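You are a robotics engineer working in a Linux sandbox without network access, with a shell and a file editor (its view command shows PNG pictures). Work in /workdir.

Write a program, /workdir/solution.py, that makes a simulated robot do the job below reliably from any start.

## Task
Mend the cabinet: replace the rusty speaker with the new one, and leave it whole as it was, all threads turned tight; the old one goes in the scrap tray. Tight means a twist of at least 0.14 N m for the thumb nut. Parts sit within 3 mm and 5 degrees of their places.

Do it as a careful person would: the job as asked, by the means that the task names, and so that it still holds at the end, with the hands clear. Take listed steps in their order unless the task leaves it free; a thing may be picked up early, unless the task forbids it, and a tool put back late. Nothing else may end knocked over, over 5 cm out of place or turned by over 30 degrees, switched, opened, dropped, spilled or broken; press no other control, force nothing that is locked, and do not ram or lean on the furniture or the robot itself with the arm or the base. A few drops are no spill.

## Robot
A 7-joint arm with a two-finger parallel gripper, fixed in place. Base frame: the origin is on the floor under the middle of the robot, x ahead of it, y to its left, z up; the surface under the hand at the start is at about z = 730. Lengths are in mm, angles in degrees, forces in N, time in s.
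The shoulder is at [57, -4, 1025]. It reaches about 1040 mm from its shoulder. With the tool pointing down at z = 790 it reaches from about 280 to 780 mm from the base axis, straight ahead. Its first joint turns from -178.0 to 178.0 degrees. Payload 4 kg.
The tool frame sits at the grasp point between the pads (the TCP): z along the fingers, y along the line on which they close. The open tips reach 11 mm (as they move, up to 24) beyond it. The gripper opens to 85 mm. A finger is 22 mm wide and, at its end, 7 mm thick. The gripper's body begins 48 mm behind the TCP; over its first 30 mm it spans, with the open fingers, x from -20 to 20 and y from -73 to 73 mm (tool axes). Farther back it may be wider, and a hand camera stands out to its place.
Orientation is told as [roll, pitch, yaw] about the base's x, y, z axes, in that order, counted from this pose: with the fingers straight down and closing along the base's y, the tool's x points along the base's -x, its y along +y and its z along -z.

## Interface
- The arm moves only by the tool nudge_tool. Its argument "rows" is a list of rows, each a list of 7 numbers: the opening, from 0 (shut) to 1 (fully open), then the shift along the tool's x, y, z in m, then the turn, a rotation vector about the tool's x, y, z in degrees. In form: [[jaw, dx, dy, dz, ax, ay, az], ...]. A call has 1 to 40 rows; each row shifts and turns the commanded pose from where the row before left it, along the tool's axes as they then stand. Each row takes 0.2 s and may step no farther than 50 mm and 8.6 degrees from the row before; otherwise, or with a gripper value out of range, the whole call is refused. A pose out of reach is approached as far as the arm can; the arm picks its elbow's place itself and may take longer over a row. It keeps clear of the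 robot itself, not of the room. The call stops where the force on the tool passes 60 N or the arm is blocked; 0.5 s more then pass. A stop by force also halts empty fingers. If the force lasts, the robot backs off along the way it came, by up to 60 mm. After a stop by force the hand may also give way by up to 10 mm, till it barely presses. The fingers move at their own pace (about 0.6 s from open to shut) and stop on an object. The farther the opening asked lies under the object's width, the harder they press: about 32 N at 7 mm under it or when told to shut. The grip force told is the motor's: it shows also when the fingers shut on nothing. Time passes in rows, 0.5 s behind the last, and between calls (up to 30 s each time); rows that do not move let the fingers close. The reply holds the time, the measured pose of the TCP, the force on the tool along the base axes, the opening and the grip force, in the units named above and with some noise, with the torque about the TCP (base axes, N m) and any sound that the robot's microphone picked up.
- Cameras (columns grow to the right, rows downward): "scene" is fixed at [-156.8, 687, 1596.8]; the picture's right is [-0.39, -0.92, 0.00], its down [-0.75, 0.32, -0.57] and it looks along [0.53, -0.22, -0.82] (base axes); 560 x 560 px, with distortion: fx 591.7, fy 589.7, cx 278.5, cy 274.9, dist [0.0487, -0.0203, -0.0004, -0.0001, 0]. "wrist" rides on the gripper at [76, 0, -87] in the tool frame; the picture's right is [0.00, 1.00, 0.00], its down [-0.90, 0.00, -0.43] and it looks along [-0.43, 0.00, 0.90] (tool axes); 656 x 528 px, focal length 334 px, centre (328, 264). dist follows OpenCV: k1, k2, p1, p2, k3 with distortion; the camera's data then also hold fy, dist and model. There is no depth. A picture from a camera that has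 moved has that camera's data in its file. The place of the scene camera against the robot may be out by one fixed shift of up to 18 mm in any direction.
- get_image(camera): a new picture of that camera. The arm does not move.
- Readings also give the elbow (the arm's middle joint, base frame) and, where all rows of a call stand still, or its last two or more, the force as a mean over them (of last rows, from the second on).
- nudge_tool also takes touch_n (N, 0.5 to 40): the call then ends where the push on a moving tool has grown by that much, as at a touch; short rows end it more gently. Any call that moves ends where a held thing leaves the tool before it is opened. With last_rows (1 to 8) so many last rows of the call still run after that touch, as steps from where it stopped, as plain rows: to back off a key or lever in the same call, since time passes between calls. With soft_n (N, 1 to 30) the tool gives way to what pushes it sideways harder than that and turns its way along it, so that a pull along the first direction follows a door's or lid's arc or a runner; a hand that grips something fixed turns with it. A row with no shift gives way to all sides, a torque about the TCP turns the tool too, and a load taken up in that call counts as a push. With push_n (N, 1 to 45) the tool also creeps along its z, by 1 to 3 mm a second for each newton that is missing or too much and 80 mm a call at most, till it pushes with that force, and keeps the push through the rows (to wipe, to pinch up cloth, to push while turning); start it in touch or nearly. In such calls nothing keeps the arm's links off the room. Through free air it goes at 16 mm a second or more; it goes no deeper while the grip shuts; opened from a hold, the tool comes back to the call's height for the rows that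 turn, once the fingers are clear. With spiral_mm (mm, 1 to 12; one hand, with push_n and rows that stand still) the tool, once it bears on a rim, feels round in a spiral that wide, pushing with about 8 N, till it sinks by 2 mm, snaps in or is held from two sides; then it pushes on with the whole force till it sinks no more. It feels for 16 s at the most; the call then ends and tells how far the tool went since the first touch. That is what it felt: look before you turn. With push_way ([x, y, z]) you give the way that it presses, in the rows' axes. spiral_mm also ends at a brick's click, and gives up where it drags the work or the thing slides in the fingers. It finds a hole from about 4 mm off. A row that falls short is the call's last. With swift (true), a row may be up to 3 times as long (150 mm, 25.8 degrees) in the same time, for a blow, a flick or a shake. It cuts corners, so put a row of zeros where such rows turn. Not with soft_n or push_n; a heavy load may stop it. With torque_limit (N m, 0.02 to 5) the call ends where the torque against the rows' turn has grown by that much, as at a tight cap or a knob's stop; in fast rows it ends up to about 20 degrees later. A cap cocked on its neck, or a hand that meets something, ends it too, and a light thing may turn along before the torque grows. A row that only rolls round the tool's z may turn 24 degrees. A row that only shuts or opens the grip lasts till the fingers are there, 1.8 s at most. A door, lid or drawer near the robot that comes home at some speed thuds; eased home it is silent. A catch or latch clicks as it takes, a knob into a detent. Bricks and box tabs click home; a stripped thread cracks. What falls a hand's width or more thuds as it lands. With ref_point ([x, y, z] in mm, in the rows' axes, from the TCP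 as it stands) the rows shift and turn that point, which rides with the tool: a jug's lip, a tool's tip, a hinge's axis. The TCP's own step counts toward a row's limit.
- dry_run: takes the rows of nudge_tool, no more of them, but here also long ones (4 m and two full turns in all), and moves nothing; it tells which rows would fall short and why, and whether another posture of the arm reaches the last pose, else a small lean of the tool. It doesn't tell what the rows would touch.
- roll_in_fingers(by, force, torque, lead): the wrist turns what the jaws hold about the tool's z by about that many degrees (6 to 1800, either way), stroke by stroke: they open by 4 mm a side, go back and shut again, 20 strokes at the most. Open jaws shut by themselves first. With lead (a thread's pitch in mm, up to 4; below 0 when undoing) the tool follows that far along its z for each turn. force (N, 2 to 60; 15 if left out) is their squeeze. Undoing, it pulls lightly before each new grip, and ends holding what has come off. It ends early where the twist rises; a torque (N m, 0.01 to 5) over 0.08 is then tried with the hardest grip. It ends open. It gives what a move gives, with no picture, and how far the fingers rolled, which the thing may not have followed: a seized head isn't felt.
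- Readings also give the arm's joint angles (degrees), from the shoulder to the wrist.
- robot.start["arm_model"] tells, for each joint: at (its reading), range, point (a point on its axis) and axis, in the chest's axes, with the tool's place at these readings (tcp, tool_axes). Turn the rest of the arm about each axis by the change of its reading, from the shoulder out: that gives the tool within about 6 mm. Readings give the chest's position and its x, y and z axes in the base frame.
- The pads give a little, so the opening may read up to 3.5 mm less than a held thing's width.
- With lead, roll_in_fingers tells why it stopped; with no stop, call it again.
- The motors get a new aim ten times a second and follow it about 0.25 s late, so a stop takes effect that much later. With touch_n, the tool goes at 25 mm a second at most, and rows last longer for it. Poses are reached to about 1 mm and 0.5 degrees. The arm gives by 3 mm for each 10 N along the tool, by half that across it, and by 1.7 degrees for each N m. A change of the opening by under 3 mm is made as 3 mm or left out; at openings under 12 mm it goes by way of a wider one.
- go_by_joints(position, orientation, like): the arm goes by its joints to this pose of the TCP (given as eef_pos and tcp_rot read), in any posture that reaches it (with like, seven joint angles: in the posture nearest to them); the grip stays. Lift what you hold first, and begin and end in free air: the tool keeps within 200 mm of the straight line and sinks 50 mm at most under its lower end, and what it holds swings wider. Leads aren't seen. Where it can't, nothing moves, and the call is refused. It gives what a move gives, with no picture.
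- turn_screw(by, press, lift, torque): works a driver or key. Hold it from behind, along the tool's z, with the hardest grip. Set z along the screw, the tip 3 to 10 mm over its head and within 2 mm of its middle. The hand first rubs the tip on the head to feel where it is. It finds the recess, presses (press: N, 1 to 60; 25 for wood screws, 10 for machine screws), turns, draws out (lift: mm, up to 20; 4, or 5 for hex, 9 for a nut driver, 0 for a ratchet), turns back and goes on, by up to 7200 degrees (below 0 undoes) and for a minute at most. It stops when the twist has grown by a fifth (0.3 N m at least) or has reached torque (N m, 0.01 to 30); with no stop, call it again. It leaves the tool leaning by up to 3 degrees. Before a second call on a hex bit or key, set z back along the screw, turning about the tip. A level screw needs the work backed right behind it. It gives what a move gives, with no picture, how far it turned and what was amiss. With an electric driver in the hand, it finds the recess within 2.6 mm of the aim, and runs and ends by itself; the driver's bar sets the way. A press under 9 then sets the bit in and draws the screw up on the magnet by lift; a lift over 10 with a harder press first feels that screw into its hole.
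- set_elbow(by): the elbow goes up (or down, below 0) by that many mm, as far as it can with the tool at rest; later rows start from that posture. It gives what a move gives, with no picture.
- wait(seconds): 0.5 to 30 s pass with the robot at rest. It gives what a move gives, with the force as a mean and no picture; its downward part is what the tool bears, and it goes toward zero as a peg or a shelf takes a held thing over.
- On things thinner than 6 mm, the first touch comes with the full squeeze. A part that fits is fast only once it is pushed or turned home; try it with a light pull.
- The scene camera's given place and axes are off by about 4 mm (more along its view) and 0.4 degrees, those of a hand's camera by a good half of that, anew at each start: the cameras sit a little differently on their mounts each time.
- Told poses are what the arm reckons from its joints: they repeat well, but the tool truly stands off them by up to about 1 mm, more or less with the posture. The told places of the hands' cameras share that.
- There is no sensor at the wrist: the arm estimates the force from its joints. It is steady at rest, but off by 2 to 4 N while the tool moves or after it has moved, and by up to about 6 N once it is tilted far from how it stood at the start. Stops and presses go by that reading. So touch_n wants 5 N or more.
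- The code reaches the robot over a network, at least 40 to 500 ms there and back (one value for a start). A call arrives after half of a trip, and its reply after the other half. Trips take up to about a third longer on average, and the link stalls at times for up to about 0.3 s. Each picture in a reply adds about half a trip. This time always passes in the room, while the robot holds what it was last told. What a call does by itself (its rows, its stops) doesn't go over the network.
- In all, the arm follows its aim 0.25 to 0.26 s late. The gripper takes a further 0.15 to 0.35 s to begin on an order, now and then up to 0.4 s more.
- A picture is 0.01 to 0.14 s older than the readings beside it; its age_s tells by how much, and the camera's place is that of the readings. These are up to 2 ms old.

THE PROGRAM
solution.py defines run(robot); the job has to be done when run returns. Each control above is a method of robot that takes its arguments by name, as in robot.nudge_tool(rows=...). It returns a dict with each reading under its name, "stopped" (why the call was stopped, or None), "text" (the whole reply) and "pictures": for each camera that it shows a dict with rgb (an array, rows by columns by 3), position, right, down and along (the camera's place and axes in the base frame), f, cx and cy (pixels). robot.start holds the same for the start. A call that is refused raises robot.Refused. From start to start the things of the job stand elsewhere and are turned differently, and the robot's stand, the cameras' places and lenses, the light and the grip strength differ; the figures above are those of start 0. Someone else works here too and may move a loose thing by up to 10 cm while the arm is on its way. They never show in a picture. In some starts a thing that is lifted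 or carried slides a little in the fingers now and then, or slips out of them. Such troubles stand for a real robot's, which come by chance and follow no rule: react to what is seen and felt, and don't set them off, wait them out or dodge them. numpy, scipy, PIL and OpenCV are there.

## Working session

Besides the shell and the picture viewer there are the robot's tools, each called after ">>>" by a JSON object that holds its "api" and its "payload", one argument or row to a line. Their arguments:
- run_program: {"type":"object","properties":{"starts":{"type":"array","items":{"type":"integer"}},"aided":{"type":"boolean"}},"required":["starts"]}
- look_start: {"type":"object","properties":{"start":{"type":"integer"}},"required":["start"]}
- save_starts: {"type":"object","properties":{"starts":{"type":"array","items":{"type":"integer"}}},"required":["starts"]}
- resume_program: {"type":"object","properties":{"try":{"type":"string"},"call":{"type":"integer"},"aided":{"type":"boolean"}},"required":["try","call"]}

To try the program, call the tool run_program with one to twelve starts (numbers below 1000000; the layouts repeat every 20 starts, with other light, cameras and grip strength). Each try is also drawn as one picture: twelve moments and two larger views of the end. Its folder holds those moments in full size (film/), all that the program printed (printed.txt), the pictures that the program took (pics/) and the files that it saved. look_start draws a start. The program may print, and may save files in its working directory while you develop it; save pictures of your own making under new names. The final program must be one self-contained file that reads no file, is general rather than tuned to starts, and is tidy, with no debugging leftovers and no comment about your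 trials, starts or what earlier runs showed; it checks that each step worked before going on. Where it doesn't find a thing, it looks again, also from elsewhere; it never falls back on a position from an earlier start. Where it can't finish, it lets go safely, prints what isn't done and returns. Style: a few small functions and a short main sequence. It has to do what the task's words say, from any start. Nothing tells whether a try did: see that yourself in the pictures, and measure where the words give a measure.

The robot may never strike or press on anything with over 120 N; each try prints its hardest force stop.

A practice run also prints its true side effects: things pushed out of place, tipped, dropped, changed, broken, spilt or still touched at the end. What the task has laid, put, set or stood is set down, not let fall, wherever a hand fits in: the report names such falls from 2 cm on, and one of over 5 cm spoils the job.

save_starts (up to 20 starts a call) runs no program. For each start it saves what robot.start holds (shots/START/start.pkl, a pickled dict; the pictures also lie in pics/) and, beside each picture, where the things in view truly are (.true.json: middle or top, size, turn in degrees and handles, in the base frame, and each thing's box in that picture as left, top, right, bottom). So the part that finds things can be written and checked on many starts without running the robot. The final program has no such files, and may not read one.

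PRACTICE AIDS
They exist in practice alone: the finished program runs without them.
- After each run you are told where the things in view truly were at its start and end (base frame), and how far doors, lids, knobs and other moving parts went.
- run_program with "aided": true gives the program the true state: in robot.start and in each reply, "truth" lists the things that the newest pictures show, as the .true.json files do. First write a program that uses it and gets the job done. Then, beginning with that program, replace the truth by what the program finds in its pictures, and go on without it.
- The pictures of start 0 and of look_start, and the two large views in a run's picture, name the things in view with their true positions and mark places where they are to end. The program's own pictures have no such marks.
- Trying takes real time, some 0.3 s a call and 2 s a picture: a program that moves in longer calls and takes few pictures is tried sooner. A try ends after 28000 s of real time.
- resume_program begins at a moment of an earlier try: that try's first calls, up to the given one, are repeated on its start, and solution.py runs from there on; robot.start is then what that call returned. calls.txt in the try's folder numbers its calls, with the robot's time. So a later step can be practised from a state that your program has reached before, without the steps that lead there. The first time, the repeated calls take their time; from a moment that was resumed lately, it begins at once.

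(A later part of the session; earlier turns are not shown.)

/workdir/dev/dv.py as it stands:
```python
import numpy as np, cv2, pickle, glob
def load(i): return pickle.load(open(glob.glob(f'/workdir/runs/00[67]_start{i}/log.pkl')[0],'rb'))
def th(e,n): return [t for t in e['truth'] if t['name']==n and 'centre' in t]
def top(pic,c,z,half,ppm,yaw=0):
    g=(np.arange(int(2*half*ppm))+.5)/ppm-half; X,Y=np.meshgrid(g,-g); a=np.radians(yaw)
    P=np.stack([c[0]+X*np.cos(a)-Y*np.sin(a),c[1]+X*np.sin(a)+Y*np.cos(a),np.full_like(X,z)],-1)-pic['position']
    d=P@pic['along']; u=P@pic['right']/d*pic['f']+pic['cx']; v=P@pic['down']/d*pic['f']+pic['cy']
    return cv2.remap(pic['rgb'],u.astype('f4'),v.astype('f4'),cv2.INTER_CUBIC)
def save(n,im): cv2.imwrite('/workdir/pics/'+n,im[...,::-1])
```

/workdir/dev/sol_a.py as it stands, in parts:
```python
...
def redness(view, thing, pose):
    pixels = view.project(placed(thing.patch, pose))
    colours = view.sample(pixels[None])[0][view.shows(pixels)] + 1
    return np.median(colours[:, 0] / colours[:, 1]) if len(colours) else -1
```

View /workdir/pics/m.png

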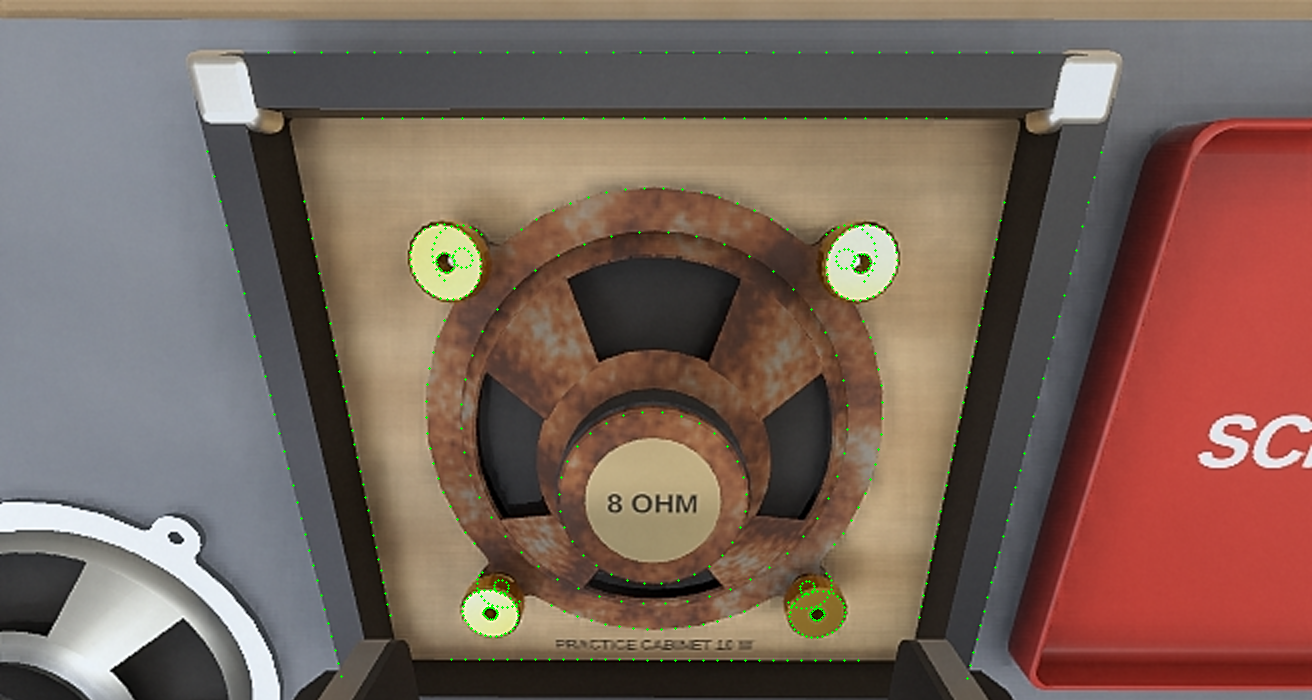

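```bash
cd /workdir/dev && python3 - <<'E'
import pickle,numpy as np
for i in (0,5,19):
    st=pickle.load(open(f'/workdir/shots/{i}/start.pkl','rb'))
    print({k:v for k,v in st.items() if k not in('pictures','text','arm_model','truth')}, str(st['arm_model'])[:200])
print([ (pickle.load(open(f'/workdir/shots/{i}/start.pkl','rb'))['chest position']) for i in range(20)])
E
cat > sol.py <<'E'
"""Swaps the rusty speaker of a cabinet for the new one.

Lengths are in mm, angles in degrees. A pose is [x, y, z, yaw, tilt about x, tilt about y] with z up; that of
a part lies in the middle of its underside, that of the cabinet in the middle of its baffle.
"""
from collections import namedtuple

import cv2
import numpy as np
from scipy import fft
from scipy.ndimage import uniform_filter
from scipy.optimize import least_squares
from scipy.spatial.transform import Rotation

BENCH = 735                                             # rough height of the work; the true one is felt
BAFFLE, WALL, STUD = 16, 24, 15                         # baffle over the mat; walls and studs over the baffle
FLANGE, MAGNET, NUT_TOP = 4, 58, 18.8                   # heights within the parts
CORNERS = [(60, -60), (-60, 60), (-60, -60), (60, 60)]  # the studs, crosswise
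PITCH, THREAD = 0.8, 5                                  # a nut's travel: per turn and in all
STROKE = 288                                            # one turn of the wrist
TIPS, NUT_GRIP = 24, 32.5                               # the TCP over the fingertips and over a held nut's foot
SHOULDER, REACH, HAND = (60, 0, 1025), 724, 310         # the wrist, HAND behind the TCP, stays within REACH
DOWN = np.diag([-1.0, 1.0, -1.0])                       # tool axes in the hand's upright frame


class Trouble(Exception):
    """A step has not worked."""


# ---------------------------------------------------------------- poses

def turn(*rotvec):
    return Rotation.from_rotvec(rotvec, degrees=True).as_matrix()


def wrap(angle, period=360):
    return (angle + period / 2) % period - period / 2


def at(x=0, y=0, z=0, yaw=0):
    return np.array([x, y, z, yaw, 0, 0], float)


def matrix(pose):
    frame = np.eye(4)
    frame[:3, :3], frame[:3, 3] = turn(pose[4], pose[5], 0) @ turn(0, 0, pose[3]), pose[:3]
    return frame


def pose_of(frame, near_yaw):
    tilt = np.degrees(np.cross([0, 0, 1], frame[:3, 2]) / np.sinc(np.arccos(min(frame[2, 2], 1)) / np.pi))
    level = turn(*-tilt) @ frame[:3, :3]
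    yaw = near_yaw + wrap(np.degrees(np.arctan2(level[1, 0], level[0, 0])) - near_yaw)
    return np.r_[frame[:3, 3], yaw, tilt[:2]]


def within(frame, pose):
    """The pose in the base frame of what has this pose in the given frame."""
    return pose_of(matrix(frame) @ matrix(pose), frame[3] + pose[3])


def inverse(pose):
    return pose_of(np.linalg.inv(matrix(pose)), -pose[3])


def placed(points, pose):
    frame = matrix(pose)
    return points[..., :3] @ frame[:3, :3].T + frame[:3, 3]


def apart(a, b):
    return np.hypot(a[0] - b[0], a[1] - b[1])


def facing(place):
    """The hand's yaw over this place with the wrist in mid-range; the camera is then on the far side."""
    return np.degrees(np.arctan2(place[1], place[0])) - 180


def squared(pose):
    """The pose made level, and turned by the quarter turns that bring it nearest to facing."""
    return at(*pose[:3], facing(pose) + wrap(pose[3] - facing(pose), 90))


def reaching(place, offset):
    """The hand's pose at this offset from the place, leaning as far as the arm's reach asks."""
    yaw = facing(place)
    for lean in range(0, 42, 2):
        tilt = lean * np.array([-np.sin(np.radians(yaw)), np.cos(np.radians(yaw))])
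        hand = within(np.r_[place[:3], yaw, tilt], offset)
        if np.linalg.norm(within(hand, at(z=HAND))[:3] - SHOULDER) < REACH:
            break
    return hand


# ---------------------------------------------------------------- what the things look like
# An outline has a row for each edge point: its place, its direction, and the side it is seen from
# (1 its left, -1 its right, 0 both).

def arc(x, y, z, radius, count, first=0, last=360):
    angle = np.radians(first + (np.arange(count) + 0.5) * (last - first) / count)
    cos, sin, zero = np.cos(angle), np.sin(angle), np.zeros(count)
    return np.column_stack([x + radius * cos, y + radius * sin, z + zero, -sin, cos, zero, zero])


def box(half_x, half_y, z, side=0):
    sides = (1, 0, half_x, half_y), (0, 1, half_y, half_x), (-1, 0, half_x, half_y), (0, -1, half_y, half_x)
    return np.array([[out * x - along * y, out * y + along * x, z, -y, x, 0, side]
                     for x, y, out, half in sides for along in np.linspace(22 - half, half - 22, 30)])


def nut_edges(x=0, y=0, z=0):
    return np.vstack([arc(x, y, z + NUT_TOP, 10.1, 32), arc(x, y, z + NUT_TOP, 2.55, 16)])


def speaker_edges():
    parts = [arc(0, 0, FLANGE, 67.7, 48), arc(0, 0, MAGNET, 26.2, 32)]
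    for x, y in CORNERS:
        out = facing((-x, -y))
        parts += [arc(0, 0, FLANGE, 79.7, 16, out + 12, out + 78), arc(x, y, FLANGE, 9.5, 16, out - 95, out + 95),
                  arc(x, y, FLANGE, 2.9, 12)]
    return np.vstack(parts)


WALLS = np.vstack([box(108, 98, 0, side=1), box(108, 98, WALL, side=-1), box(120, 110, WALL, side=1)])
SPEAKER = speaker_edges()
SEATED_NUTS = np.vstack([nut_edges(x, y, FLANGE) for x, y in CORNERS])
STUD_TIPS = np.vstack([arc(x, y, STUD, 2, 24) for x, y in CORNERS])

# symmetry: the turn after which the edges repeat; slack: how far each figure of the pose may be out;
# patch, redness: where the colour is read, and the bounds of red over green there;
# cell: the step of the search; height: of the hand for a close look; width: in the fingers.
Thing = namedtuple('Thing', 'name edges symmetry slack patch redness cell height width')
CABINET = Thing('cabinet', WALLS, 180, (9, 9, 2, 3), box(100, 92, 0), (1, 1.45), 2.5, 160, None)
TRAY = Thing('scrap tray', box(101, 101, 24), 90, (9, 9, 2, 3), arc(0, 0, 4, 92, 24), (1.9, 99), 2.5, 200, None)
OLD = Thing('rusty speaker', SPEAKER, 90, (9, 9, 5, 5, 3, 3), arc(0, 0, FLANGE, 74, 24), (1.22, 1.9), 2, 150, 52)
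NEW = OLD._replace(name='new speaker', redness=(0, 1.22))
NUT = Thing('thumb nut', nut_edges(), 1, (5, 5), arc(0, 0, NUT_TOP, 7, 12), (0, 1.9), 0.8, 85, 22)


# ---------------------------------------------------------------- seeing

class View:
    """A wrist picture; opening is that of the fingers in it, mount the camera's offset from its told place."""

    def __init__(self, picture, opening, mount):
        self.picture, self.opening, self.mount = picture, opening, mount
        self.rgb = cv2.GaussianBlur(picture['rgb'].astype(np.float32), (0, 0), 0.7)
        self.eye = np.array(picture['position'])
        self.axes = np.column_stack([picture['right'], picture['down'], picture['along']])

    def project(self, points):
        local = ((points - self.eye) @ self.axes - self.mount[:3]) @ turn(*self.mount[3:])
        flat = local[..., :2] / np.maximum(local[..., 2:], 1)
        return flat * self.picture['f'] + [self.picture['cx'], self.picture['cy']]

    def shows(self, pixels):
        """Which pixels lie in the picture and are not hidden by the fingers."""
        column, row = pixels[..., 0], pixels[..., 1]
        middle = self.rgb.shape[1] / 2
        between = (abs(column - middle) < 1.3 * self.opening) & (row < 480)
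        return (abs(column - middle) < middle - 4) & (row > 3) & ((row < 296) | between)

    def sample(self, pixels):
        return cv2.remap(self.rgb, pixels.astype(np.float32), None, cv2.INTER_LINEAR, borderMode=cv2.BORDER_REPLICATE)

    def from_above(self, pose, cell, size):
        """The plane of this pose as seen from above, and which of its cells the picture shows."""
        x, y = np.meshgrid(*[(np.arange(size) - size // 2) * cell] * 2)
        pixels = self.project(placed(np.dstack([x, y, 0 * x]), pose))
        return self.sample(pixels), self.shows(pixels)


def match(view, edges, pose, reach):
    """Pairs the edge points in view with the strongest picture edge within reach pixels across them."""
    points, ahead = placed(edges, pose), placed(edges[:, :3] + 0.1 * edges[:, 3:6], pose)
    pixels = view.project(points)
    across = (view.project(ahead) - pixels)[:, ::-1] * [1, -1]
    across /= np.linalg.norm(across, axis=1, keepdims=True)
    shown = view.shows(pixels) & (edges[:, 6] * np.cross(ahead - points, view.eye - points)[:, 2] >= 0)
    steps = np.arange(-reach - 1, reach + 1.1, 0.5)
    profile = view.sample(pixels[:, None] + steps[:, None] * across[:, None])
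    slope = np.linalg.norm(profile[:, 2:] - profile[:, :-2], axis=2)
    before, peak, after = slope[:, :-2], slope[:, 1:-1], slope[:, 2:]
    worth = peak * ((peak >= before) & (peak > after) & (peak > 6)) * np.exp(-0.5 * (steps[2:-2] / reach) ** 2)
    best = np.arange(len(edges)), worth.argmax(1)
    shift = steps[2:-2][best[1]] + 0.25 * (before - after)[best] / np.minimum((before - 2 * peak + after)[best], -1e-6)
    good = shown & (worth[best] > 0)
    return edges[good], (pixels + shift[:, None] * across)[good], across[good], shown.sum()


def fit(views, edges, guess, slack, reaches=(8, 4, 2, 2)):
    """The pose that lays the edges on those in the views, and the share of the shown ones that then agree.

    slack tells how far each figure of the pose may be out; six more figures free the camera's mount too.
    """
    start, slack, step = np.r_[guess, views[0].mount], np.r_[slack, np.zeros(12 - len(slack))], np.zeros(12)

    def adopt(step):
        for view in views:
            view.mount = (start + step * slack)[6:]
        return (start + step * slack)[:6]

    def misfit(step):
        pose = adopt(step)
        return np.concatenate([((view.project(placed(points, pose)) - seen) * across).sum(1)
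                               for view, (points, seen, across, _) in zip(views, matches)])

    for reach in reaches:
        matches = [match(view, edges, adopt(step), reach) for view in views]
        step = least_squares(lambda s: np.r_[misfit(s), s], step, loss='cauchy', f_scale=reach / 4, max_nfev=15).x
    shown = max(sum(count for *_, count in matches), len(edges) / 4)
    return adopt(step), (abs(misfit(step)) < 0.8).sum() / shown


def search(view, thing, near, size=384):
    """Yields the poses round near at which the thing's outline suits the picture, the best first."""
    yaws = np.arange(0, thing.symmetry, 3)
    spectra = np.zeros((len(yaws), size, size), np.complex64)
    for level in np.unique(thing.edges[:, 2]):
        top, shown = view.from_above(at(*near[:2], near[2] + level), thing.cell, size)
        grain = ((cv2.Sobel(top, -1, 1, 0) + 1j * cv2.Sobel(top, -1, 0, 1)) ** 2).sum(2)
        grain = fft.fft2(uniform_filter(grain * shown / (abs(grain) + 6000), 3))
        edges = thing.edges[thing.edges[:, 2] == level]
        for k, yaw in enumerate(yaws):
            stamp, ways = np.zeros((size, size), np.complex64), placed(edges[:, 3:], at(yaw=yaw))
            column, row = np.round(placed(edges, at(yaw=yaw))[:, :2] / thing.cell).astype(int).T
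            np.add.at(stamp, (row, column), -(ways[:, 0] + 1j * ways[:, 1]) ** 2)
            spectra[k] += grain * fft.fft2(stamp).conj()
    scores = fft.ifft2(spectra).real
    for _ in range(40):
        k, row, column = np.unravel_index(scores.argmax(), scores.shape)
        yield at(*near[:2] + (np.array([column, row]) - size // 2) * thing.cell, near[2], yaws[k])
        alike = abs(wrap(yaws - yaws[k], thing.symmetry)) < 46
        scores[alike, max(row - 3, 0):row + 4, max(column - 3, 0):column + 4] = -np.inf


def coloured(view, thing, pose):
    pixels = view.project(placed(thing.patch, pose))
    colours = view.sample(pixels[None])[0][view.shows(pixels)] + 1
    return len(colours) > 3 and thing.redness[0] < np.median(colours[:, 0] / colours[:, 1]) < thing.redness[1]


def find(view, thing, near):
    """The thing's pose in this view, or None; of several nuts the nearest."""
    guesses = [guess for guess in search(view, thing, near) if coloured(view, thing, guess)]
    fits = [fit([view], thing.edges, guess, thing.slack, (5, 3, 2, 2)) for guess in guesses[:6]]
    pose, share = max(fits, key=lambda found: found[1] - apart(found[0], near) / 1000, default=(None, 0))
    return pose if share > (0.5 if thing is OLD else 0.65) else None


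def label(view, speaker):
    """The print on a speaker's magnet, scaled for comparing."""
    grey = view.from_above(within(speaker, at(z=MAGNET)), 0.4, 64)[0].mean(2)
    grey -= uniform_filter(grey, 15)
    return grey / np.linalg.norm(grey)


# ---------------------------------------------------------------- moving

class Arm:
    """The robot. line, roll and jaws make rows and move the aim on; send runs them."""

    def __init__(self, robot):
        self.robot, self.mount, self.opening = robot, np.zeros(6), 85
        self.clear = BENCH + 200                          # a height at which the empty hand passes over the work
        self.load = self.held = self.source = None        # what is carried, its pose in the hand, where it was taken
        self.read(robot.start)

    def read(self, reply):
        frame = np.eye(4)
        frame[:3, :3] = Rotation.from_euler('xyz', reply['tcp_rot'], degrees=True).as_matrix()
        frame[:3, 3] = reply['eef_pos']
        self.wrist, self.width, self.stopped = reply['joint angles'][6], reply['grip_width'], reply.get('stopped')
        self.pose = self.aim = pose_of(frame, facing(frame[:3, 3]) + self.wrist)

    def line(self, goal, step=40):
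        way = goal - self.aim
        count = int(max(np.linalg.norm(way[:3]) / step, np.linalg.norm(way[3:]) / 8)) + 1
        frames = [matrix(pose) for pose in np.linspace(self.aim, goal, count + 1)]
        steps = [np.linalg.inv(a) @ b for a, b in zip(frames, frames[1:])]
        self.aim = goal
        return [[self.opening / 85, *DOWN @ s[:3, 3] / 1000,
                 *DOWN @ Rotation.from_matrix(s[:3, :3]).as_rotvec(degrees=True)] for s in steps]

    def roll(self, angle, rise=0):
        count = max(int(np.ceil(abs(angle) / 24)), 1)
        self.aim = within(self.aim, at(z=rise, yaw=angle))
        return [[self.opening / 85, 0, 0, -rise / count / 1000, 0, 0, -angle / count]] * count

    def jaws(self, opening):
        self.opening = opening
        return self.roll(0)

    def send(self, rows, free=True, **options):
        """Runs the rows and tells whether they were stopped. In free air the aim learns from the miss."""
        aim = self.aim
        for first in range(0, len(rows), 40):
            self.read(self.robot.nudge_tool(rows=np.array(rows[first:first + 40]).tolist(), **options))
            if self.stopped:
                break
        else:
            self.aim = aim + 0.3 * free * (self.pose - aim)
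        if self.load and (self.width < self.load.width - 4 or 'left' in (self.stopped or '')):
            name, self.load = self.load.name, None
            raise Trouble(f'the {name} has slipped out of the fingers')
        return bool(self.stopped)

    def move(self, goal, step=40):
        if self.send(self.line(goal, step)) and np.linalg.norm((self.pose - goal)[:3]) > 8:
            raise Trouble(f'the arm did not get to its aim: {self.stopped}')

    def travel(self, goal, height=None):
        """Goes to the goal by way of a safe height."""
        height = height or self.clear
        if apart(self.aim, goal) > 3 or abs(self.aim[3] - goal[3]) > 3:
            if self.aim[2] < height - 2:
                self.move(self.aim + at(z=height - self.aim[2]))
            self.move(goal + at(z=max(height - goal[2], 0)))
        self.move(goal)

    def settle(self, goal):
        for _ in range(8):
            self.move(goal)
            if apart(self.pose, goal) < 0.35 and abs(self.pose[3] - goal[3]) < 0.25:
                break

    def lower(self, goal, force=6, margin=5):
        """Feels its way down to the goal and up to margin past it; returns how high over it the hand ends."""
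        if self.aim[2] < goal[2] + margin + 2 or not self.send(self.line(goal + at(z=margin), 4), touch_n=force):
            self.send(self.line(goal - at(z=margin), 1), touch_n=force)
        return self.pose[2] - goal[2]

    def look(self):
        return View(self.robot.get_image(camera='wrist')['pictures']['wrist'], self.width, self.mount)


def lookout(place, height, yaw=0):
    """The hand's pose that has the place in the middle of what the fingers leave of the picture."""
    return reaching(place, within(at(yaw=yaw), at(x=60 - 0.19 * height, z=height)))


def scout(arm, thing, near):
    """Looks for the thing from high up, ever farther to both sides."""
    for swing in (0, 20, -20, 45, -45, 75, -75):
        place = within(at(yaw=swing), near)
        arm.travel(lookout(place, 200 if thing is NUT else 320))
        pose = find(arm.look(), thing, place)
        if pose is not None:
            return pose
    raise Trouble(f'the {thing.name} is nowhere to be seen')


def locate(arm, thing, pose):
    """Brings the thing's pose up to date: looks from close by until two looks agree. Returns the last view."""
    for _ in range(8):
        arm.travel(lookout(pose, thing.height))
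        view = arm.look()
        seen = find(view, thing, pose)
        steady = seen is not None and apart(seen, pose) < 1.5
        pose[:] = scout(arm, thing, pose) if seen is None else seen
        if steady:
            return view
    raise Trouble(f'the {thing.name} does not keep still')


def take(arm, thing, pose, hand):
    """Goes down round the thing and shuts the fingers on it."""
    arm.send(arm.jaws(thing.width + 16))
    arm.travel(hand + at(z=30))
    if arm.lower(hand, margin=0) > 2:
        raise Trouble(f'the fingers did not get round the {thing.name}')
    arm.settle(hand)
    arm.send(arm.jaws(0), free=False)
    if abs(arm.width - thing.width) > 3:
        raise Trouble(f'the fingers have missed the {thing.name}')
    arm.load, arm.held, arm.source = thing, within(inverse(arm.pose), pose), hand


def release(arm):
    """Opens the fingers a little and lifts the hand clear."""
    arm.load = None
    arm.send(arm.jaws(min(arm.width + 14, 85)))
    arm.move(arm.aim + at(z=max(arm.clear - arm.aim[2], 0)), 15)


def holding(arm, pose):
    """The hand's pose that puts its load at this pose."""
    return within(pose, inverse(arm.held))


def carry(arm, cabinet, pose, over):
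    """Carries the load low over the work to this height over the pose."""
    goal = holding(arm, pose + at(z=over))
    beside = arm.load is not NUT or min(apart(p, cabinet) for p in np.linspace(arm.aim, goal)) > 50
    arm.travel(goal, cabinet[2] + (WALL if beside else MAGNET) + 10 - arm.held[2])


def set_down(arm, cabinet, pose):
    carry(arm, cabinet, pose, 30)
    if abs(arm.lower(holding(arm, pose), margin=6)) > 5:
        raise Trouble(f'the {arm.load.name} did not come to rest at its place')
    release(arm)


def let_go(arm):
    """Frees the hand; a load is first set down where it was taken."""
    if arm.load:
        arm.travel(arm.source + at(z=30), arm.clear + 15)
        arm.lower(arm.source)
    release(arm)


def attempt(arm, step, *things):
    """Runs a step, up to five times if it goes wrong."""
    for left in range(4, -1, -1):
        try:
            return step(arm, *things)
        except Trouble as trouble:
            if not left:
                raise
            print(f'Trying again: {trouble}.')
            let_go(arm)


# ---------------------------------------------------------------- the cabinet

def survey(arm):
    """Finds the cabinet, beginning where the scene camera points."""
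    scene = arm.robot.start['pictures']['scene']
    eye, along = np.array(scene['position']), np.array(scene['along'])
    middle = (eye + along * (BENCH - eye[2]) / along[2])[:2]
    middle = at(*middle * 620 / np.linalg.norm(middle), BENCH + BAFFLE)
    hand = lookout(middle, 320)
    arm.read(arm.robot.go_by_joints(position=hand[:3].tolist(), orientation=[0, 0, float(wrap(hand[3]))],
                                    like=[float(hand[3] + 180), 30, 0, 60, 0, 90, 0]))
    return scout(arm, CABINET, middle)


def calibrate(arm, cabinet):
    """Feels the cabinet's height, then finds how the camera sits from several views of it.

    Returns the print on the rusty speaker.
    """
    locate(arm, CABINET, cabinet)
    arm.send(arm.jaws(NUT.width))
    magnet = squared(cabinet) + at(z=MAGNET + TIPS)
    arm.travel(magnet + at(z=30))
    height = arm.lower(magnet, margin=12)
    if not arm.stopped:
        raise Trouble('the rusty speaker was not felt')
    cabinet[2] += height
    arm.clear = cabinet[2] + MAGNET + TIPS + 12
    release(arm)
    arm.send(arm.jaws(85))
    views = []
    for yaw, height in ((90, 145), (0, 100), (-90, 145), (0, 145)):
        arm.travel(lookout(cabinet, height, yaw))
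        views.append(arm.look())
    cabinet[:], share = fit(views, np.vstack([WALLS, SEATED_NUTS]), cabinet,
                            (5, 5, 0, 2, 0, 0, 5, 5, 5, 0.6, 0.6, 0.6), (12, 8, 5, 3, 2, 2))
    if share < 0.65:
        raise Trouble('the views of the cabinet do not agree')
    arm.mount = views[0].mount
    return label(views[-1], cabinet)


def check_cabinet(view, cabinet, parts):
    """Brings the cabinet's pose up to date from a close view; tells whether it was there."""
    seen, share = fit([view], np.vstack([WALLS, parts]), cabinet, (5, 5, 0, 2))
    if share > 0.5:
        cabinet[:] = seen
    return share > 0.5


def thread_on(arm, cabinet, place, studs):
    """Lowers the load over the studs to this place in the cabinet, aiming by both as seen in one picture."""
    thing = arm.load
    for dx, dy in ((0, 0), (0, 0), (1, 0), (-1, 0), (0, 1), (0, -1), (2, 0), (-2, 0)):
        hand = holding(arm, within(cabinet, place))
        aside = within(within(at(*hand[:3], hand[3]), at(x=18)), at(yaw=-hand[3])) - at(*hand[:3])
        carry(arm, cabinet, within(cabinet, place) + aside, WALL + 10 - place[2])
        view = arm.look()
        load, share = fit([view], thing.edges, within(arm.pose, arm.held), thing.slack, (16, 8, 4, 2, 2))
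        if share < 0.5:
            raise Trouble(f'the {thing.name} has shifted in the fingers')
        arm.held = within(inverse(arm.pose), load)
        if not check_cabinet(view, cabinet, SPEAKER if thing is NUT else STUD_TIPS):
            raise Trouble('the cabinet has moved')
        seen, _ = fit([view], studs, cabinet, (1, 1, 0, 0.2), (3, 2, 2))
        hand = within(holding(arm, within(seen, place)), at(dx, dy))
        arm.move(hand + at(z=arm.aim[2] - hand[2]))
        arm.settle(hand + at(z=STUD + 3 - place[2]))
        if arm.lower(hand, 6 if thing is NUT else 12) < 2.5:
            return
    raise Trouble(f'the {thing.name} does not go over the thread')


# ---------------------------------------------------------------- the nuts

def over_nut(arm, cabinet, corner):
    """Looks at the nut on this stud, taking it to be seated; returns its pose and its height over the seat."""
    arm.send(arm.jaws(NUT.width + 10))
    for _ in range(2):
        seat = within(cabinet, at(*corner, FLANGE))
        arm.travel(within(at(*seat[:3], facing(seat)), at(x=10, z=70)))
        view = arm.look()
        if check_cabinet(view, cabinet, SPEAKER):
            seat = within(cabinet, at(*corner, FLANGE))
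            raised, share = fit([view], NUT.edges, seat, (0, 0, 3))
            nut, _ = fit([view], NUT.edges, at(*seat[:2], raised[2] if raised[2] > seat[2] + 1 else seat[2]), (2, 2))
            if share > 0.3:
                return at(*nut[:2], seat[2], facing(seat)), raised[2] - seat[2]
        locate(arm, CABINET, cabinet)
    raise Trouble('there is no nut on a stud that should have one')


def grip_round(arm, nut):
    hand = nut + at(z=NUT_GRIP)
    arm.settle(hand + at(z=20))
    if arm.lower(hand, margin=0) > 2:
        raise Trouble('the fingers did not get round a nut')


def stroke(arm, nut, way):
    """Takes a new grip on the nut and gives it a turn of the wrist: way 1 undoes it, -1 does it up."""
    arm.send(arm.jaws(NUT.width + 10) + arm.roll(-way * STROKE / 2 - arm.wrist))
    rise = way * PITCH * STROKE / 360
    rows = arm.line(at(*nut[:2], nut[2] + NUT_GRIP, arm.aim[3])) + arm.jaws(NUT.width - 8) + arm.roll(way * STROKE, rise)
    if arm.send(rows, free=False) or abs(arm.width - NUT.width) > 3:
        raise Trouble('the fingers have lost a nut that they were turning')
    nut[2] += rise


def comes_free(arm):
    """Tries the gripped nut with a light pull."""
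    before = arm.pose[2]
    arm.send(arm.roll(0, 3.5) + arm.roll(0), free=False)
    risen = arm.pose[2] - before
    arm.send(arm.roll(0, -3.5), free=False)
    return risen > 1.2


def unscrew(arm, cabinet, corner):
    """Undoes a nut and keeps hold of it."""
    nut, raised = over_nut(arm, cabinet, corner)
    top = nut[2] + THREAD
    nut[2] += np.clip(raised, 0, THREAD)
    grip_round(arm, nut)
    for _ in range(16):
        stroke(arm, nut, 1)
        nut[2] = min(nut[2], top)
        if nut[2] > top - 0.7 and comes_free(arm):
            arm.send(arm.jaws(0), free=False)
            arm.load, arm.held, arm.source = NUT, at(z=top - arm.pose[2]), arm.pose
            return
    raise Trouble('a nut does not come undone')


def remove_nut(arm, cabinet, corner):
    """Unscrews a nut and stands it on the mat before the cabinet; returns its pose there."""
    unscrew(arm, cabinet, corner)
    front = squared(cabinet)
    x, y = within(inverse(front), arm.pose)[:2]
    nut = within(front, at(152, np.sign(y) * (35 if x > 0 else 85), -BAFFLE))
    set_down(arm, cabinet, nut)
    locate(arm, NUT, nut)
    return nut


def refit_nut(arm, cabinet, corner, nut):
    """Fetches a nut, sets it on a stud and runs it down."""
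    locate(arm, NUT, nut)
    nut[3] = squared(cabinet)[3]
    take(arm, NUT, nut, nut + at(z=NUT_GRIP))
    place = at(*corner, FLANGE + THREAD, nut[3] - cabinet[3])
    thread_on(arm, cabinet, place, STUD_TIPS[np.hypot(*(STUD_TIPS[:, :2] - corner).T) < 5])
    nut, arm.load = at(*within(arm.pose, arm.held)[:2], cabinet[2] + place[2]), None
    for _ in range(7):
        stroke(arm, nut, -1)
    if comes_free(arm):
        raise Trouble('a nut has not taken its thread')
    release(arm)


def tighten(arm, cabinet, corner):
    """Turns a nut until the wrist feels it tight, and sees that it is down on the flange."""
    nut, raised = over_nut(arm, cabinet, corner)
    grip_round(arm, nut + at(z=np.clip(raised, 0, THREAD)))
    for torque in (0.23, 0.23, 0.19, 0.17):
        arm.read(arm.robot.roll_in_fingers(by=540, lead=PITCH, force=15, torque=torque))
        tight = 'torque asked' in (arm.stopped or '')
        if tight:
            break
    release(arm)
    if not tight or over_nut(arm, cabinet, corner)[1] > 1.2:
        raise Trouble('a nut is not tight')


# ---------------------------------------------------------------- the speakers

def take_speaker(arm, thing, speaker, yaw):
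    """Takes a speaker by its magnet, with the hand at this yaw."""
    take(arm, thing, speaker, within(speaker, at(z=MAGNET + 3, yaw=yaw - speaker[3])))


def scrap(arm, cabinet, old):
    """Lifts the rusty speaker off its studs and lays it in the tray."""
    tray = scout(arm, TRAY, cabinet - at(z=BAFFLE))
    locate(arm, TRAY, tray)
    locate(arm, OLD, old)
    old[3] = squared(old)[3]
    take_speaker(arm, OLD, old, old[3])
    arm.move(arm.aim + at(z=STUD + 3), 3)
    floor = squared(tray) + at(z=4)
    set_down(arm, cabinet, floor)
    old[:] = floor
    locate(arm, OLD, old)
    if apart(old, tray) > 25 or old[2] > floor[2] + 5:
        raise Trouble('the rusty speaker does not lie in the tray')


def bring_near(arm, cabinet, new):
    """Moves the new speaker beside the cabinet if the upright hand does not reach it."""
    hand = reaching(new + at(z=MAGNET + 45), at(z=10)) - at(z=52)
    if np.linalg.norm(hand[4:]) > 1:
        take(arm, NEW, new, hand)
        front = squared(cabinet)
        beside = within(front, at(60, np.sign(within(inverse(front), new)[1]) * 240, -BAFFLE))
        new[:3] = beside[:3]
        set_down(arm, cabinet, at(*new[:4]))


def fit_new(arm, cabinet, new, print_of_old):
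    """Lays the new speaker over the studs, with its label the way the rusty one's was."""
    locate(arm, CABINET, cabinet)
    locate(arm, NEW, new)
    bring_near(arm, cabinet, new)
    view = locate(arm, NEW, new)
    new[3] += max((0, 90, 180, 270), key=lambda yaw: (label(view, new + at(yaw=yaw)) * print_of_old).sum())
    ends = squared(cabinet)[3] + np.array([-90, 0, 90])
    starts = facing(new) + wrap(ends + new[3] - cabinet[3] - facing(new))
    best = np.argmin(abs(starts - facing(new)) + 0.8 * abs(ends - facing(cabinet)))
    take_speaker(arm, NEW, new, starts[best])
    place = at(yaw=ends[best] + arm.held[3] - cabinet[3])
    thread_on(arm, cabinet, at(yaw=90 * round(place[3] / 90)), STUD_TIPS)
    release(arm)
    new[:] = cabinet
    locate(arm, NEW, new)
    if apart(new, cabinet) > 3 or new[2] > cabinet[2] + 2.5:
        raise Trouble('the new speaker does not lie on the baffle')


# ---------------------------------------------------------------- the job

def run(robot):
    arm = Arm(robot)
    to_do = ['take the nuts off', 'scrap the rusty speaker', 'fit the new one', 'put the nuts on', 'tighten them']
    try:
        cabinet = survey(arm)
        print_of_old = attempt(arm, calibrate, cabinet)
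        nuts = [attempt(arm, remove_nut, cabinet, corner) for corner in CORNERS]
        to_do.pop(0)
        attempt(arm, scrap, cabinet, cabinet.copy())
        to_do.pop(0)
        attempt(arm, fit_new, cabinet, scout(arm, NEW, cabinet - at(z=BAFFLE)), print_of_old)
        to_do.pop(0)
        for corner, nut in zip(CORNERS, nuts):
            attempt(arm, refit_nut, cabinet, corner, nut)
        to_do.pop(0)
        for corner in CORNERS:
            attempt(arm, tighten, cabinet, corner)
        print('The new speaker is in, its nuts are tight, and the rusty one is in the tray.')
    except (Trouble, robot.Refused) as trouble:
        print(f'Stopped: {trouble}. Not done: {", ".join(to_do)}.')
        let_go(arm)
    arm.move(reaching(arm.aim + at(z=150), at()))
E
cat > tail.py <<'E'


# ================================================================ development log
import time as _time, builtins as _b, sys as _sys, traceback as _tb
_T0 = _time.time(); _N = dict(call=0, pic=0, t=0, truth=None)
np.set_printoptions(precision=2, suppress=True, linewidth=250)
def _log(*a):
    with open('dbg.txt', 'a') as f: _b.print(*a, file=f)
def print(*a):
    _b.print(f"t={_N['t']}", *a); _log('PRINT', *a)
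def _where():
    f = _sys._getframe(2); out = []
    while f and f.f_code.co_name != 'run':
        if f.f_code.co_name not in ('send', 'attempt', '<listcomp>', 'move'): out.append(f.f_code.co_name)
        f = f.f_back
    return '/'.join(out[::-1])
class _Robot:
    def __init__(s, r): s.r = r; s.start = r.start; s.Refused = r.Refused
    def __getattr__(s, name):
        def call(**kw):
            r = getattr(s.r, name)(**kw); _N['call'] += 1
            if name == 'get_image':
                _N['pic'] += 1
                tr = [(t['name'][:5], t['centre'], t['yaw'], t['tilt']) for t in r.get('truth') or [] if 'centre' in t]
                _log(f"#{_N['call']} PIC{_N['pic']} {_where()}", tr)
            else:
                _N['t'] = r['time_s']
                extra = [l for l in r['text'].split('\n') if not l.startswith(('time_s','eef_pos','tcp_rot','contact_force','ft_torque','grip_width','grasp_force','joint angles','elbow','chest','joints allow','mean force'))]
                _log(f"#{_N['call']} [{_time.time()-_T0:.0f}] t={r['time_s']} {_where()} n={len(kw.get('rows', []))} p={r['eef_pos']} r={r['tcp_rot']} F={r['contact_force']} Mz={r['ft_torque'][2]} w={r['grip_width']} g={r['grasp_force']} j={[round(j) for j in r['joint angles']]}", *extra)
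            return r
        return call
_fit, _find, _run = fit, find, run
def fit(views, edges, guess, slack, *a):
    p, s = _fit(views, edges, guess, slack, *a)
    if _sys._getframe(1).f_code.co_name not in ('find', '<listcomp>'):
        _log('   fit', _sys._getframe(1).f_code.co_name, len(edges), p, 'd', p - guess, f'share {s:.2f}', views[0].mount if len(slack) > 6 else '')
    return p, s
def find(view, thing, near):
    p = _find(view, thing, near)
    _log('   find', thing.name, p, '' if p is None else f'share {_fit([view], thing.edges, p, thing.slack, (2,))[1]:.2f}')
    return p
def run(robot):
    try: _run(_Robot(robot))
    except Exception: _log(_tb.format_exc()); raise
    _log('END', _N['t'], _time.time() - _T0)
E
cat > mk.sh <<'E'
#!/bin/bash
cat /workdir/dev/sol.py /workdir/dev/tail.py $@ > /workdir/solution.py; python3 -m pyflakes /workdir/dev/sol.py 2>/dev/null; python3 -c "import sys; sys.path.insert(0,'/workdir'); import solution"
E
chmod +x mk.sh; ./mk.sh; wc -l sol.py
```

```text
{'stopped': None, 'time_s': 0.0, 'eef_pos': [456.8, 53.8, 1040.1], 'tcp_rot': [0.1, 0.0, 0.0], 'contact_force': [0.0, 0.0, 0.0], 'ft_torque': [0.0, 0.0, 0.0], 'grip_width': 85.3, 'grasp_force': 0.1, 'joint angles': [-36.0, 24.9, -64.1, 90.7, 22.7, 78.7, 149.6], 'elbow': [194.0, -108.0, 1408.8], 'chest position': [0.1, 0.0, 1025.0], 'chest axes': [[1.0, 0.0, 0.0], [0.0, 1.0, 0.0], [0.0, 0.0, 1.0]]} {'at': [-36.05, 24.92, -64.06, 90.74, 22.66, 78.67, 149.6], 'range': [[-175.0, 175.0], [-126.0, 126.0], [-175.0, 175.0], [2.0, 145.0], [-175.0, 175.0], [-117.0, 117.0], [-175.0, 175.0]], 'point': [[60
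{'stopped': None, 'time_s': 0.0, 'eef_pos': [420.3, 310.2, 1017.5], 'tcp_rot': [0.0, 0.0, 0.0], 'contact_force': [0.0, 0.0, 0.0], 'ft_torque': [0.0, 0.0, 0.0], 'grip_width': 85.3, 'grasp_force': 0.1, 'joint angles': [34.9, 24.6, -8.7, 80.7, 3.7, 75.0, 136.2], 'elbow': [206.2, 95.0, 1407.9], 'chest position': [0.1, 0.0, 1024.9], 'chest axes': [[1.0, 0.0, 0.0], [0.0, 1.0, 0.0], [0.0, 0.0, 1.0]]} {'at': [34.91, 24.57, -8.69, 80.7, 3.7, 75.04, 136.22], 'range': [[-175.0, 175.0], [-126.0, 126.0], [-175.0, 175.0], [2.0, 145.0], [-175.0, 175.0], [-117.0, 117.0], [-175.0, 175.0]], 'point': [[60.0, 
{'stopped': None, 'time_s': 0.0, 'eef_pos': [97.6, 427.8, 1004.8], 'tcp_rot': [0.0, -0.1, 0.0], 'contact_force': [0.0, 0.0, 0.0], 'ft_torque': [0.0, 0.0, 0.0], 'grip_width': 85.2, 'grasp_force': 0.1, 'joint angles': [83.2, 18.7, -2.3, 91.6, 0.9, 69.7, 94.4], 'elbow': [81.1, 133.1, 1423.0], 'chest position': [0.2, -0.1, 1024.8], 'chest axes': [[1.0, 0.0, 0.0], [0.0, 1.0, 0.0], [0.0, 0.0, 1.0]]} {'at': [83.18, 18.72, -2.29, 91.61, 0.89, 69.66, 94.37], 'range': [[-175.0, 175.0], [-126.0, 126.0], [-175.0, 175.0], [2.0, 145.0], [-175.0, 175.0], [-117.0, 117.0], [-175.0, 175.0]], 'point': [[60.0,
[[0.1, 0.0, 1025.0], [-0.0, 0.1, 1024.9], [0.1, -0.1, 1024.7], [0.1, -0.0, 1025.0], [0.1, 0.2, 1024.9], [0.1, 0.0, 1024.9], [-0.1, -0.1, 1024.8], [-0.0, 0.0, 1024.8], [-0.1, -0.0, 1024.9], [0.0, -0.0, 1024.8], [-0.2, -0.0, 1024.9], [-0.0, -0.0, 1024.8], [-0.0, -0.0, 1024.8], [-0.2, 0.0, 1024.8], [-0.1, -0.1, 1024.9], [-0.0, 0.1, 1024.8], [-0.2, -0.1, 1024.9], [-0.1, -0.0, 1024.7], [0.1, -0.1, 1024.9], [0.2, -0.1, 1024.8]]
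677 sol.py
```

```bash
cd /workdir/dev && python3 - <<'E'
s=open('sol.py').read()
def rep(a,b):
    global s
    assert s.count(a)==1,(s.count(a),a); s=s.replace(a,b)
rep('''        hand = holding(arm, within(cabinet, place))
        aside = within(within(at(*hand[:3], hand[3]), at(x=18)), at(yaw=-hand[3])) - at(*hand[:3])
''','''        yaw = holding(arm, within(cabinet, place))[3]
        aside = at(*turn(0, 0, yaw)[:, 0] * 18)
''')
rep('''    pose, share = max(fits, key=lambda found: found[1] - apart(found[0], near) / 1000, default=(None, 0))
    return pose if share > (0.5 if thing is OLD else 0.65) else None
''','''    fits = [(pose, share) for pose, share in fits if share > (0.5 if thing is OLD else 0.65)]
    if fits:
        pose, _ = max(fits, key=lambda found: found[1] - (thing is NUT) * apart(found[0], near) / 100)
        pose[3] = near[3] + wrap(pose[3] - near[3], thing.symmetry)
        return pose
''')
rep('''    release(arm)
    arm.send(arm.jaws(85))
''','''    arm.send(arm.line(magnet + at(z=30)) + arm.jaws(85))
''')
rep('''    """Opens the fingers a little and lifts the hand clear."""
    arm.load = None
    arm.send(arm.jaws(min(arm.width + 14, 85)))
''','''    """Opens the fingers a little if they are shut, and lifts the hand clear."""
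    arm.load = None
    if arm.opening < arm.width - 3 or arm.width < 5:
        arm.send(arm.jaws(arm.width + 11), free=False)
''')
rep('''    take_speaker(arm, NEW, new, starts[best])
    place = at(yaw=ends[best] + arm.held[3] - cabinet[3])
    thread_on(arm, cabinet, at(yaw=90 * round(place[3] / 90)), STUD_TIPS)
''','''    new[3] = cabinet[3] + starts[best] - ends[best]
    take_speaker(arm, NEW, new, starts[best])
    thread_on(arm, cabinet, at(), STUD_TIPS)
''')
open('sol.py','w').write(s)
E
./mk.sh
cat > t6.py <<'E'
from sol import *
from dv import load, th
import time,pickle
np.set_printoptions(precision=1,suppress=True,linewidth=200)
for i in range(20):
    L=load(i); t=th(L[2],'rusty speaker')[0]; cab=at(*t['centre'][:2],755,-45)
    V=[View(L[k]['pic'],L[k]['w'],np.zeros(6)) for k in (3,4,5,2)]
    t0=time.time()
    cab,sh=fit(V,np.vstack([WALLS,SEATED_NUTS]),cab+at(3,-3),(5,5,0,2,0,0,5,5,5,.6,.6,.6),(12,8,5,3,2,2)); m=V[0].mount; t1=time.time()-t0
    ref=label(V[-1],cab)
    tr=th(L[6],'scrap tray')[0]; p=find(View(L[6]['pic'],85,m),TRAY,at(*tr['centre'][:2],739,-45))
    n=th(L[7],'new speaker')[0]; v=View(L[7]['pic'],85,m); q=find(v,NEW,at(*n['centre'][:2],739,n['yaw']))
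    o=find(V[-1],OLD,cab)
    print(i,f'{sh:.2f} {t1:.1f}s',cab[:2]-t['centre'][:2],'tray',None if p is None else p[:4]-[*tr['centre'][:2],739,-45],'new',None if q is None else q-at(*n['centre'][:2],739,n['yaw']),np.array([10*(label(v,q+at(yaw=y))*ref).sum() for y in (0,90,180,270)]),'old',None if o is None else o-cab)
L=pickle.load(open('/workdir/runs/008_start0/log.pkl','rb'))
for e in L: print(e['tag'],find(View(e['pic'],e['w'],np.zeros(6)),NUT,at(225,380,739)))
E
time python3 t6.py
```

```text
0 0.87 0.2s [-1.2  1.1] tray [-0.3  1.7 -2.2 -0.1] new [-0.5  0.5  0.3 -0.1 -0.   0.2] [8.  0.2 2.1 0.5] old [-0.  -0.2 -0.3 -1.8 -0.5  0.4]
1 0.79 0.3s [-0.  1.] tray [-6.1  5.2 -2.6 -0.3] new [-0.4  1.8  0.2 -0.4  0.1  0.4] [8.6 0.6 2.8 0.5] old [ 0.2 -0.2 -0.7 -1.6 -0.5  0.3]
2 0.92 0.2s [ 1.1 -0.7] tray [-5.6  6.2 -3.2  0.1] new [ 1.1  0.3  0.3 -0.2 -0.   0.1] [8.8 0.5 2.8 0.5] old [ 0.2  0.3 -0.3 -2.  -0.4  0.3]
3 0.94 0.2s [2.  0.3] tray [ 1.4 -0.4 -3.2 -0. ] new [ 2.3  0.2  0.2 -0.4  0.1  0. ] [9.5 0.4 2.5 0.5] old [ 0.3  0.  -0.2 -1.8 -0.4  0.5]
4 0.95 0.2s [0.2 0.6] tray [-6.5  9.2 -1.3  0.3] new [ 0.1  1.5 -0.1 -0.2  0.1  0.1] [9.4 0.5 2.4 0.5] old None
5 0.93 0.1s [-1.2 -1.1] tray [ 0.2 -1.1 -0.4 -0.2] new [-1.5 -1.1 -0.5  0.2 -0.   0.1] [9.1 0.6 2.9 0.6] old [ 0.3  0.  -0.4 -1.6 -0.5  0.4]
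6 0.94 0.2s [ 0.6 -1.1] tray [ 2.4 -0.1  0.  -0.2] new [ 0.8 -0.5  0.3 -0.   0.1  0. ] [8.7 0.5 3.  0.5] old [ 0.1  0.1  0.1 -1.8 -0.5  0.3]
7 0.88 0.2s [-0.7 -1. ] tray [-8.   4.7 -2.9  0. ] new [-0.5 -0.3  0.3  0.  -0.   0.1] [8.4 0.4 3.3 0.4] old None
8 0.88 0.2s [-0.5 -1.5] tray [-0.5 -0.6 -0.4 -0.1] new [ 0.  -0.8  0.2 -0.2  0.   0.2] [8.5 0.5 2.3 0.4] old [ 0.2  0.1 -0.5 -1.7 -0.4  0.2]
9 0.92 0.2s [0.6 1.3] tray [ 3.   1.9 -0.   0. ] new [0.1 2.2 0.1 0.  0.1 0.1] [8.2 0.2 2.5 0.2] old [ 0.2  0.2 -0.2 -3.2 -0.4  0.2]
10 0.93 0.2s [0.6 0.2] tray [-5.9  6.6 -3.   0. ] new [-0.7  1.3 -0.   0.3  0.2  0.3] [6.9 0.5 2.6 0.5] old [ 0.3  0.  -0.7 -2.9 -0.3  0.4]
11 0.86 0.2s [-0.2  0.1] tray [-0.4 -0.3 -2.7  0.2] new [-0.5  0.4 -0.1 -0.2 -0.   0. ] [9.7 0.5 2.8 0.4] old [ 0.4  0.1 -0.5 -0.1 -0.6  0.4]
12 0.91 0.2s [ 0.8 -0.2] tray [-5.8  6.4 -3.1  0.1] new [ 1.   0.2  0.1 -0.1  0.1  0. ] [9.1 0.4 2.4 0.4] old [ 0.1  0.  -0.3 -3.3 -0.1 -0.1]
13 0.90 0.2s [-0.6 -1.3] tray [-7.7  4.3 -2.8  0.1] new [-0.1 -0.8  0.3  0.4 -0.   0.1] [8.2 0.4 2.5 0.5] old [ 0.1  0.1 -0.2 -3.2 -0.5  0.4]
14 0.92 0.2s [0.7 0.8] tray [-6.   6.8 -3.   0. ] new [1.  1.1 0.1 0.  0.1 0.1] [8.5 0.5 2.6 0.3] old [ 0.2  0.1 -0.1 -1.7 -0.4  0. ]
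15 0.94 0.1s [ 0.8 -0.7] tray [-6.4  4.3 -2.9  0.1] new [ 1.  -0.5  0.3  0.1 -0.   0.2] [9.3 0.5 2.4 0.5] old [ 0.2  0.2 -0.3 -1.9 -0.5  0.4]
16 0.93 0.2s [-0.1 -1.4] tray [ 2.3 -1.2 -0.1 -0.3] new [-1.1  0.   0.2  0.   0.1  0.4] [8.1 0.4 3.  0.5] old [ 0.2 -0.  -0.1 -1.7 -0.5  0.3]
17 0.91 0.2s [0.8 0.4] tray [ 2.8  0.  -0.1  0.1] new [ 0.2  0.8  0.4  0.4 -0.2  0.1] [8.2 0.6 2.8 0.5] old None
18 0.93 0.1s [ 0.  -1.1] tray [ 0.4 -1.2 -0.  -0. ] new [-0.9 -0.8 -0.   0.3 -0.   0.1] [8.9 0.6 2.9 0.5] old [ 0.2  0.3 -0.1 -2.1 -0.5 -0. ]
19 0.91 0.2s [1.3 0.7] tray [ 1.5  2.  -0.3  0.1] new [ 0.9  1.4  0.1 -0.1  0.2  0.1] [7.7 0.3 2.6 0.5] old [ 0.2 -0.2 -0.4 -0.  -0.3  0.5]
held None
stud None
parked [220.1 379.  739.    0.    0.    0. ]
around [220.1 378.5 739.    0.    0.    0. ]
held None
over None
real	0m57.450s
user	1m1.246s
sys	0m1.538s
```

```bash
cd /workdir/dev && cat > t5.py <<'E'
from sol import *
from dv import load, th, save
def draw(v,edges,pose,s=2,im=None,col=(0,255,0)):
    if im is None: im=cv2.resize(v.picture['rgb'],None,fx=s,fy=s,interpolation=cv2.INTER_CUBIC)
    P=placed(edges,pose); A=placed(edges[:,:3]+edges[:,3:6],pose); ok=edges[:,6]*np.cross(A-P,v.eye-P)[:,2]>=0
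    for u in v.project(P)[ok]: cv2.circle(im,(int((u[0]+.5)*s),int((u[1]+.5)*s)),1,col,-1)
    return im
def cal(i):
    L=load(i); t=th(L[2],'rusty speaker')[0]; cab=at(*t['centre'][:2],755,-45)
    V=[View(L[k]['pic'],L[k]['w'],np.zeros(6)) for k in (3,4,5,2)]
    cab,sh=fit(V,np.vstack([WALLS,SEATED_NUTS]),cab,(5,5,0,2,0,0,5,5,5,.6,.6,.6),(12,8,5,3,2,2)); return L,cab,V[0].mount
if __name__=='__main__':
    L,cab,m=cal(4); v=View(L[6]['pic'],85,m); t=th(L[6],'scrap tray')[0]
    save('m.png',draw(v,np.vstack([box(102.5,102.5,24),box(98,98,4)]),at(*t['centre'][:2],739,-45))[:700])
E
python3 t5.py
```

```text
(no output)
```

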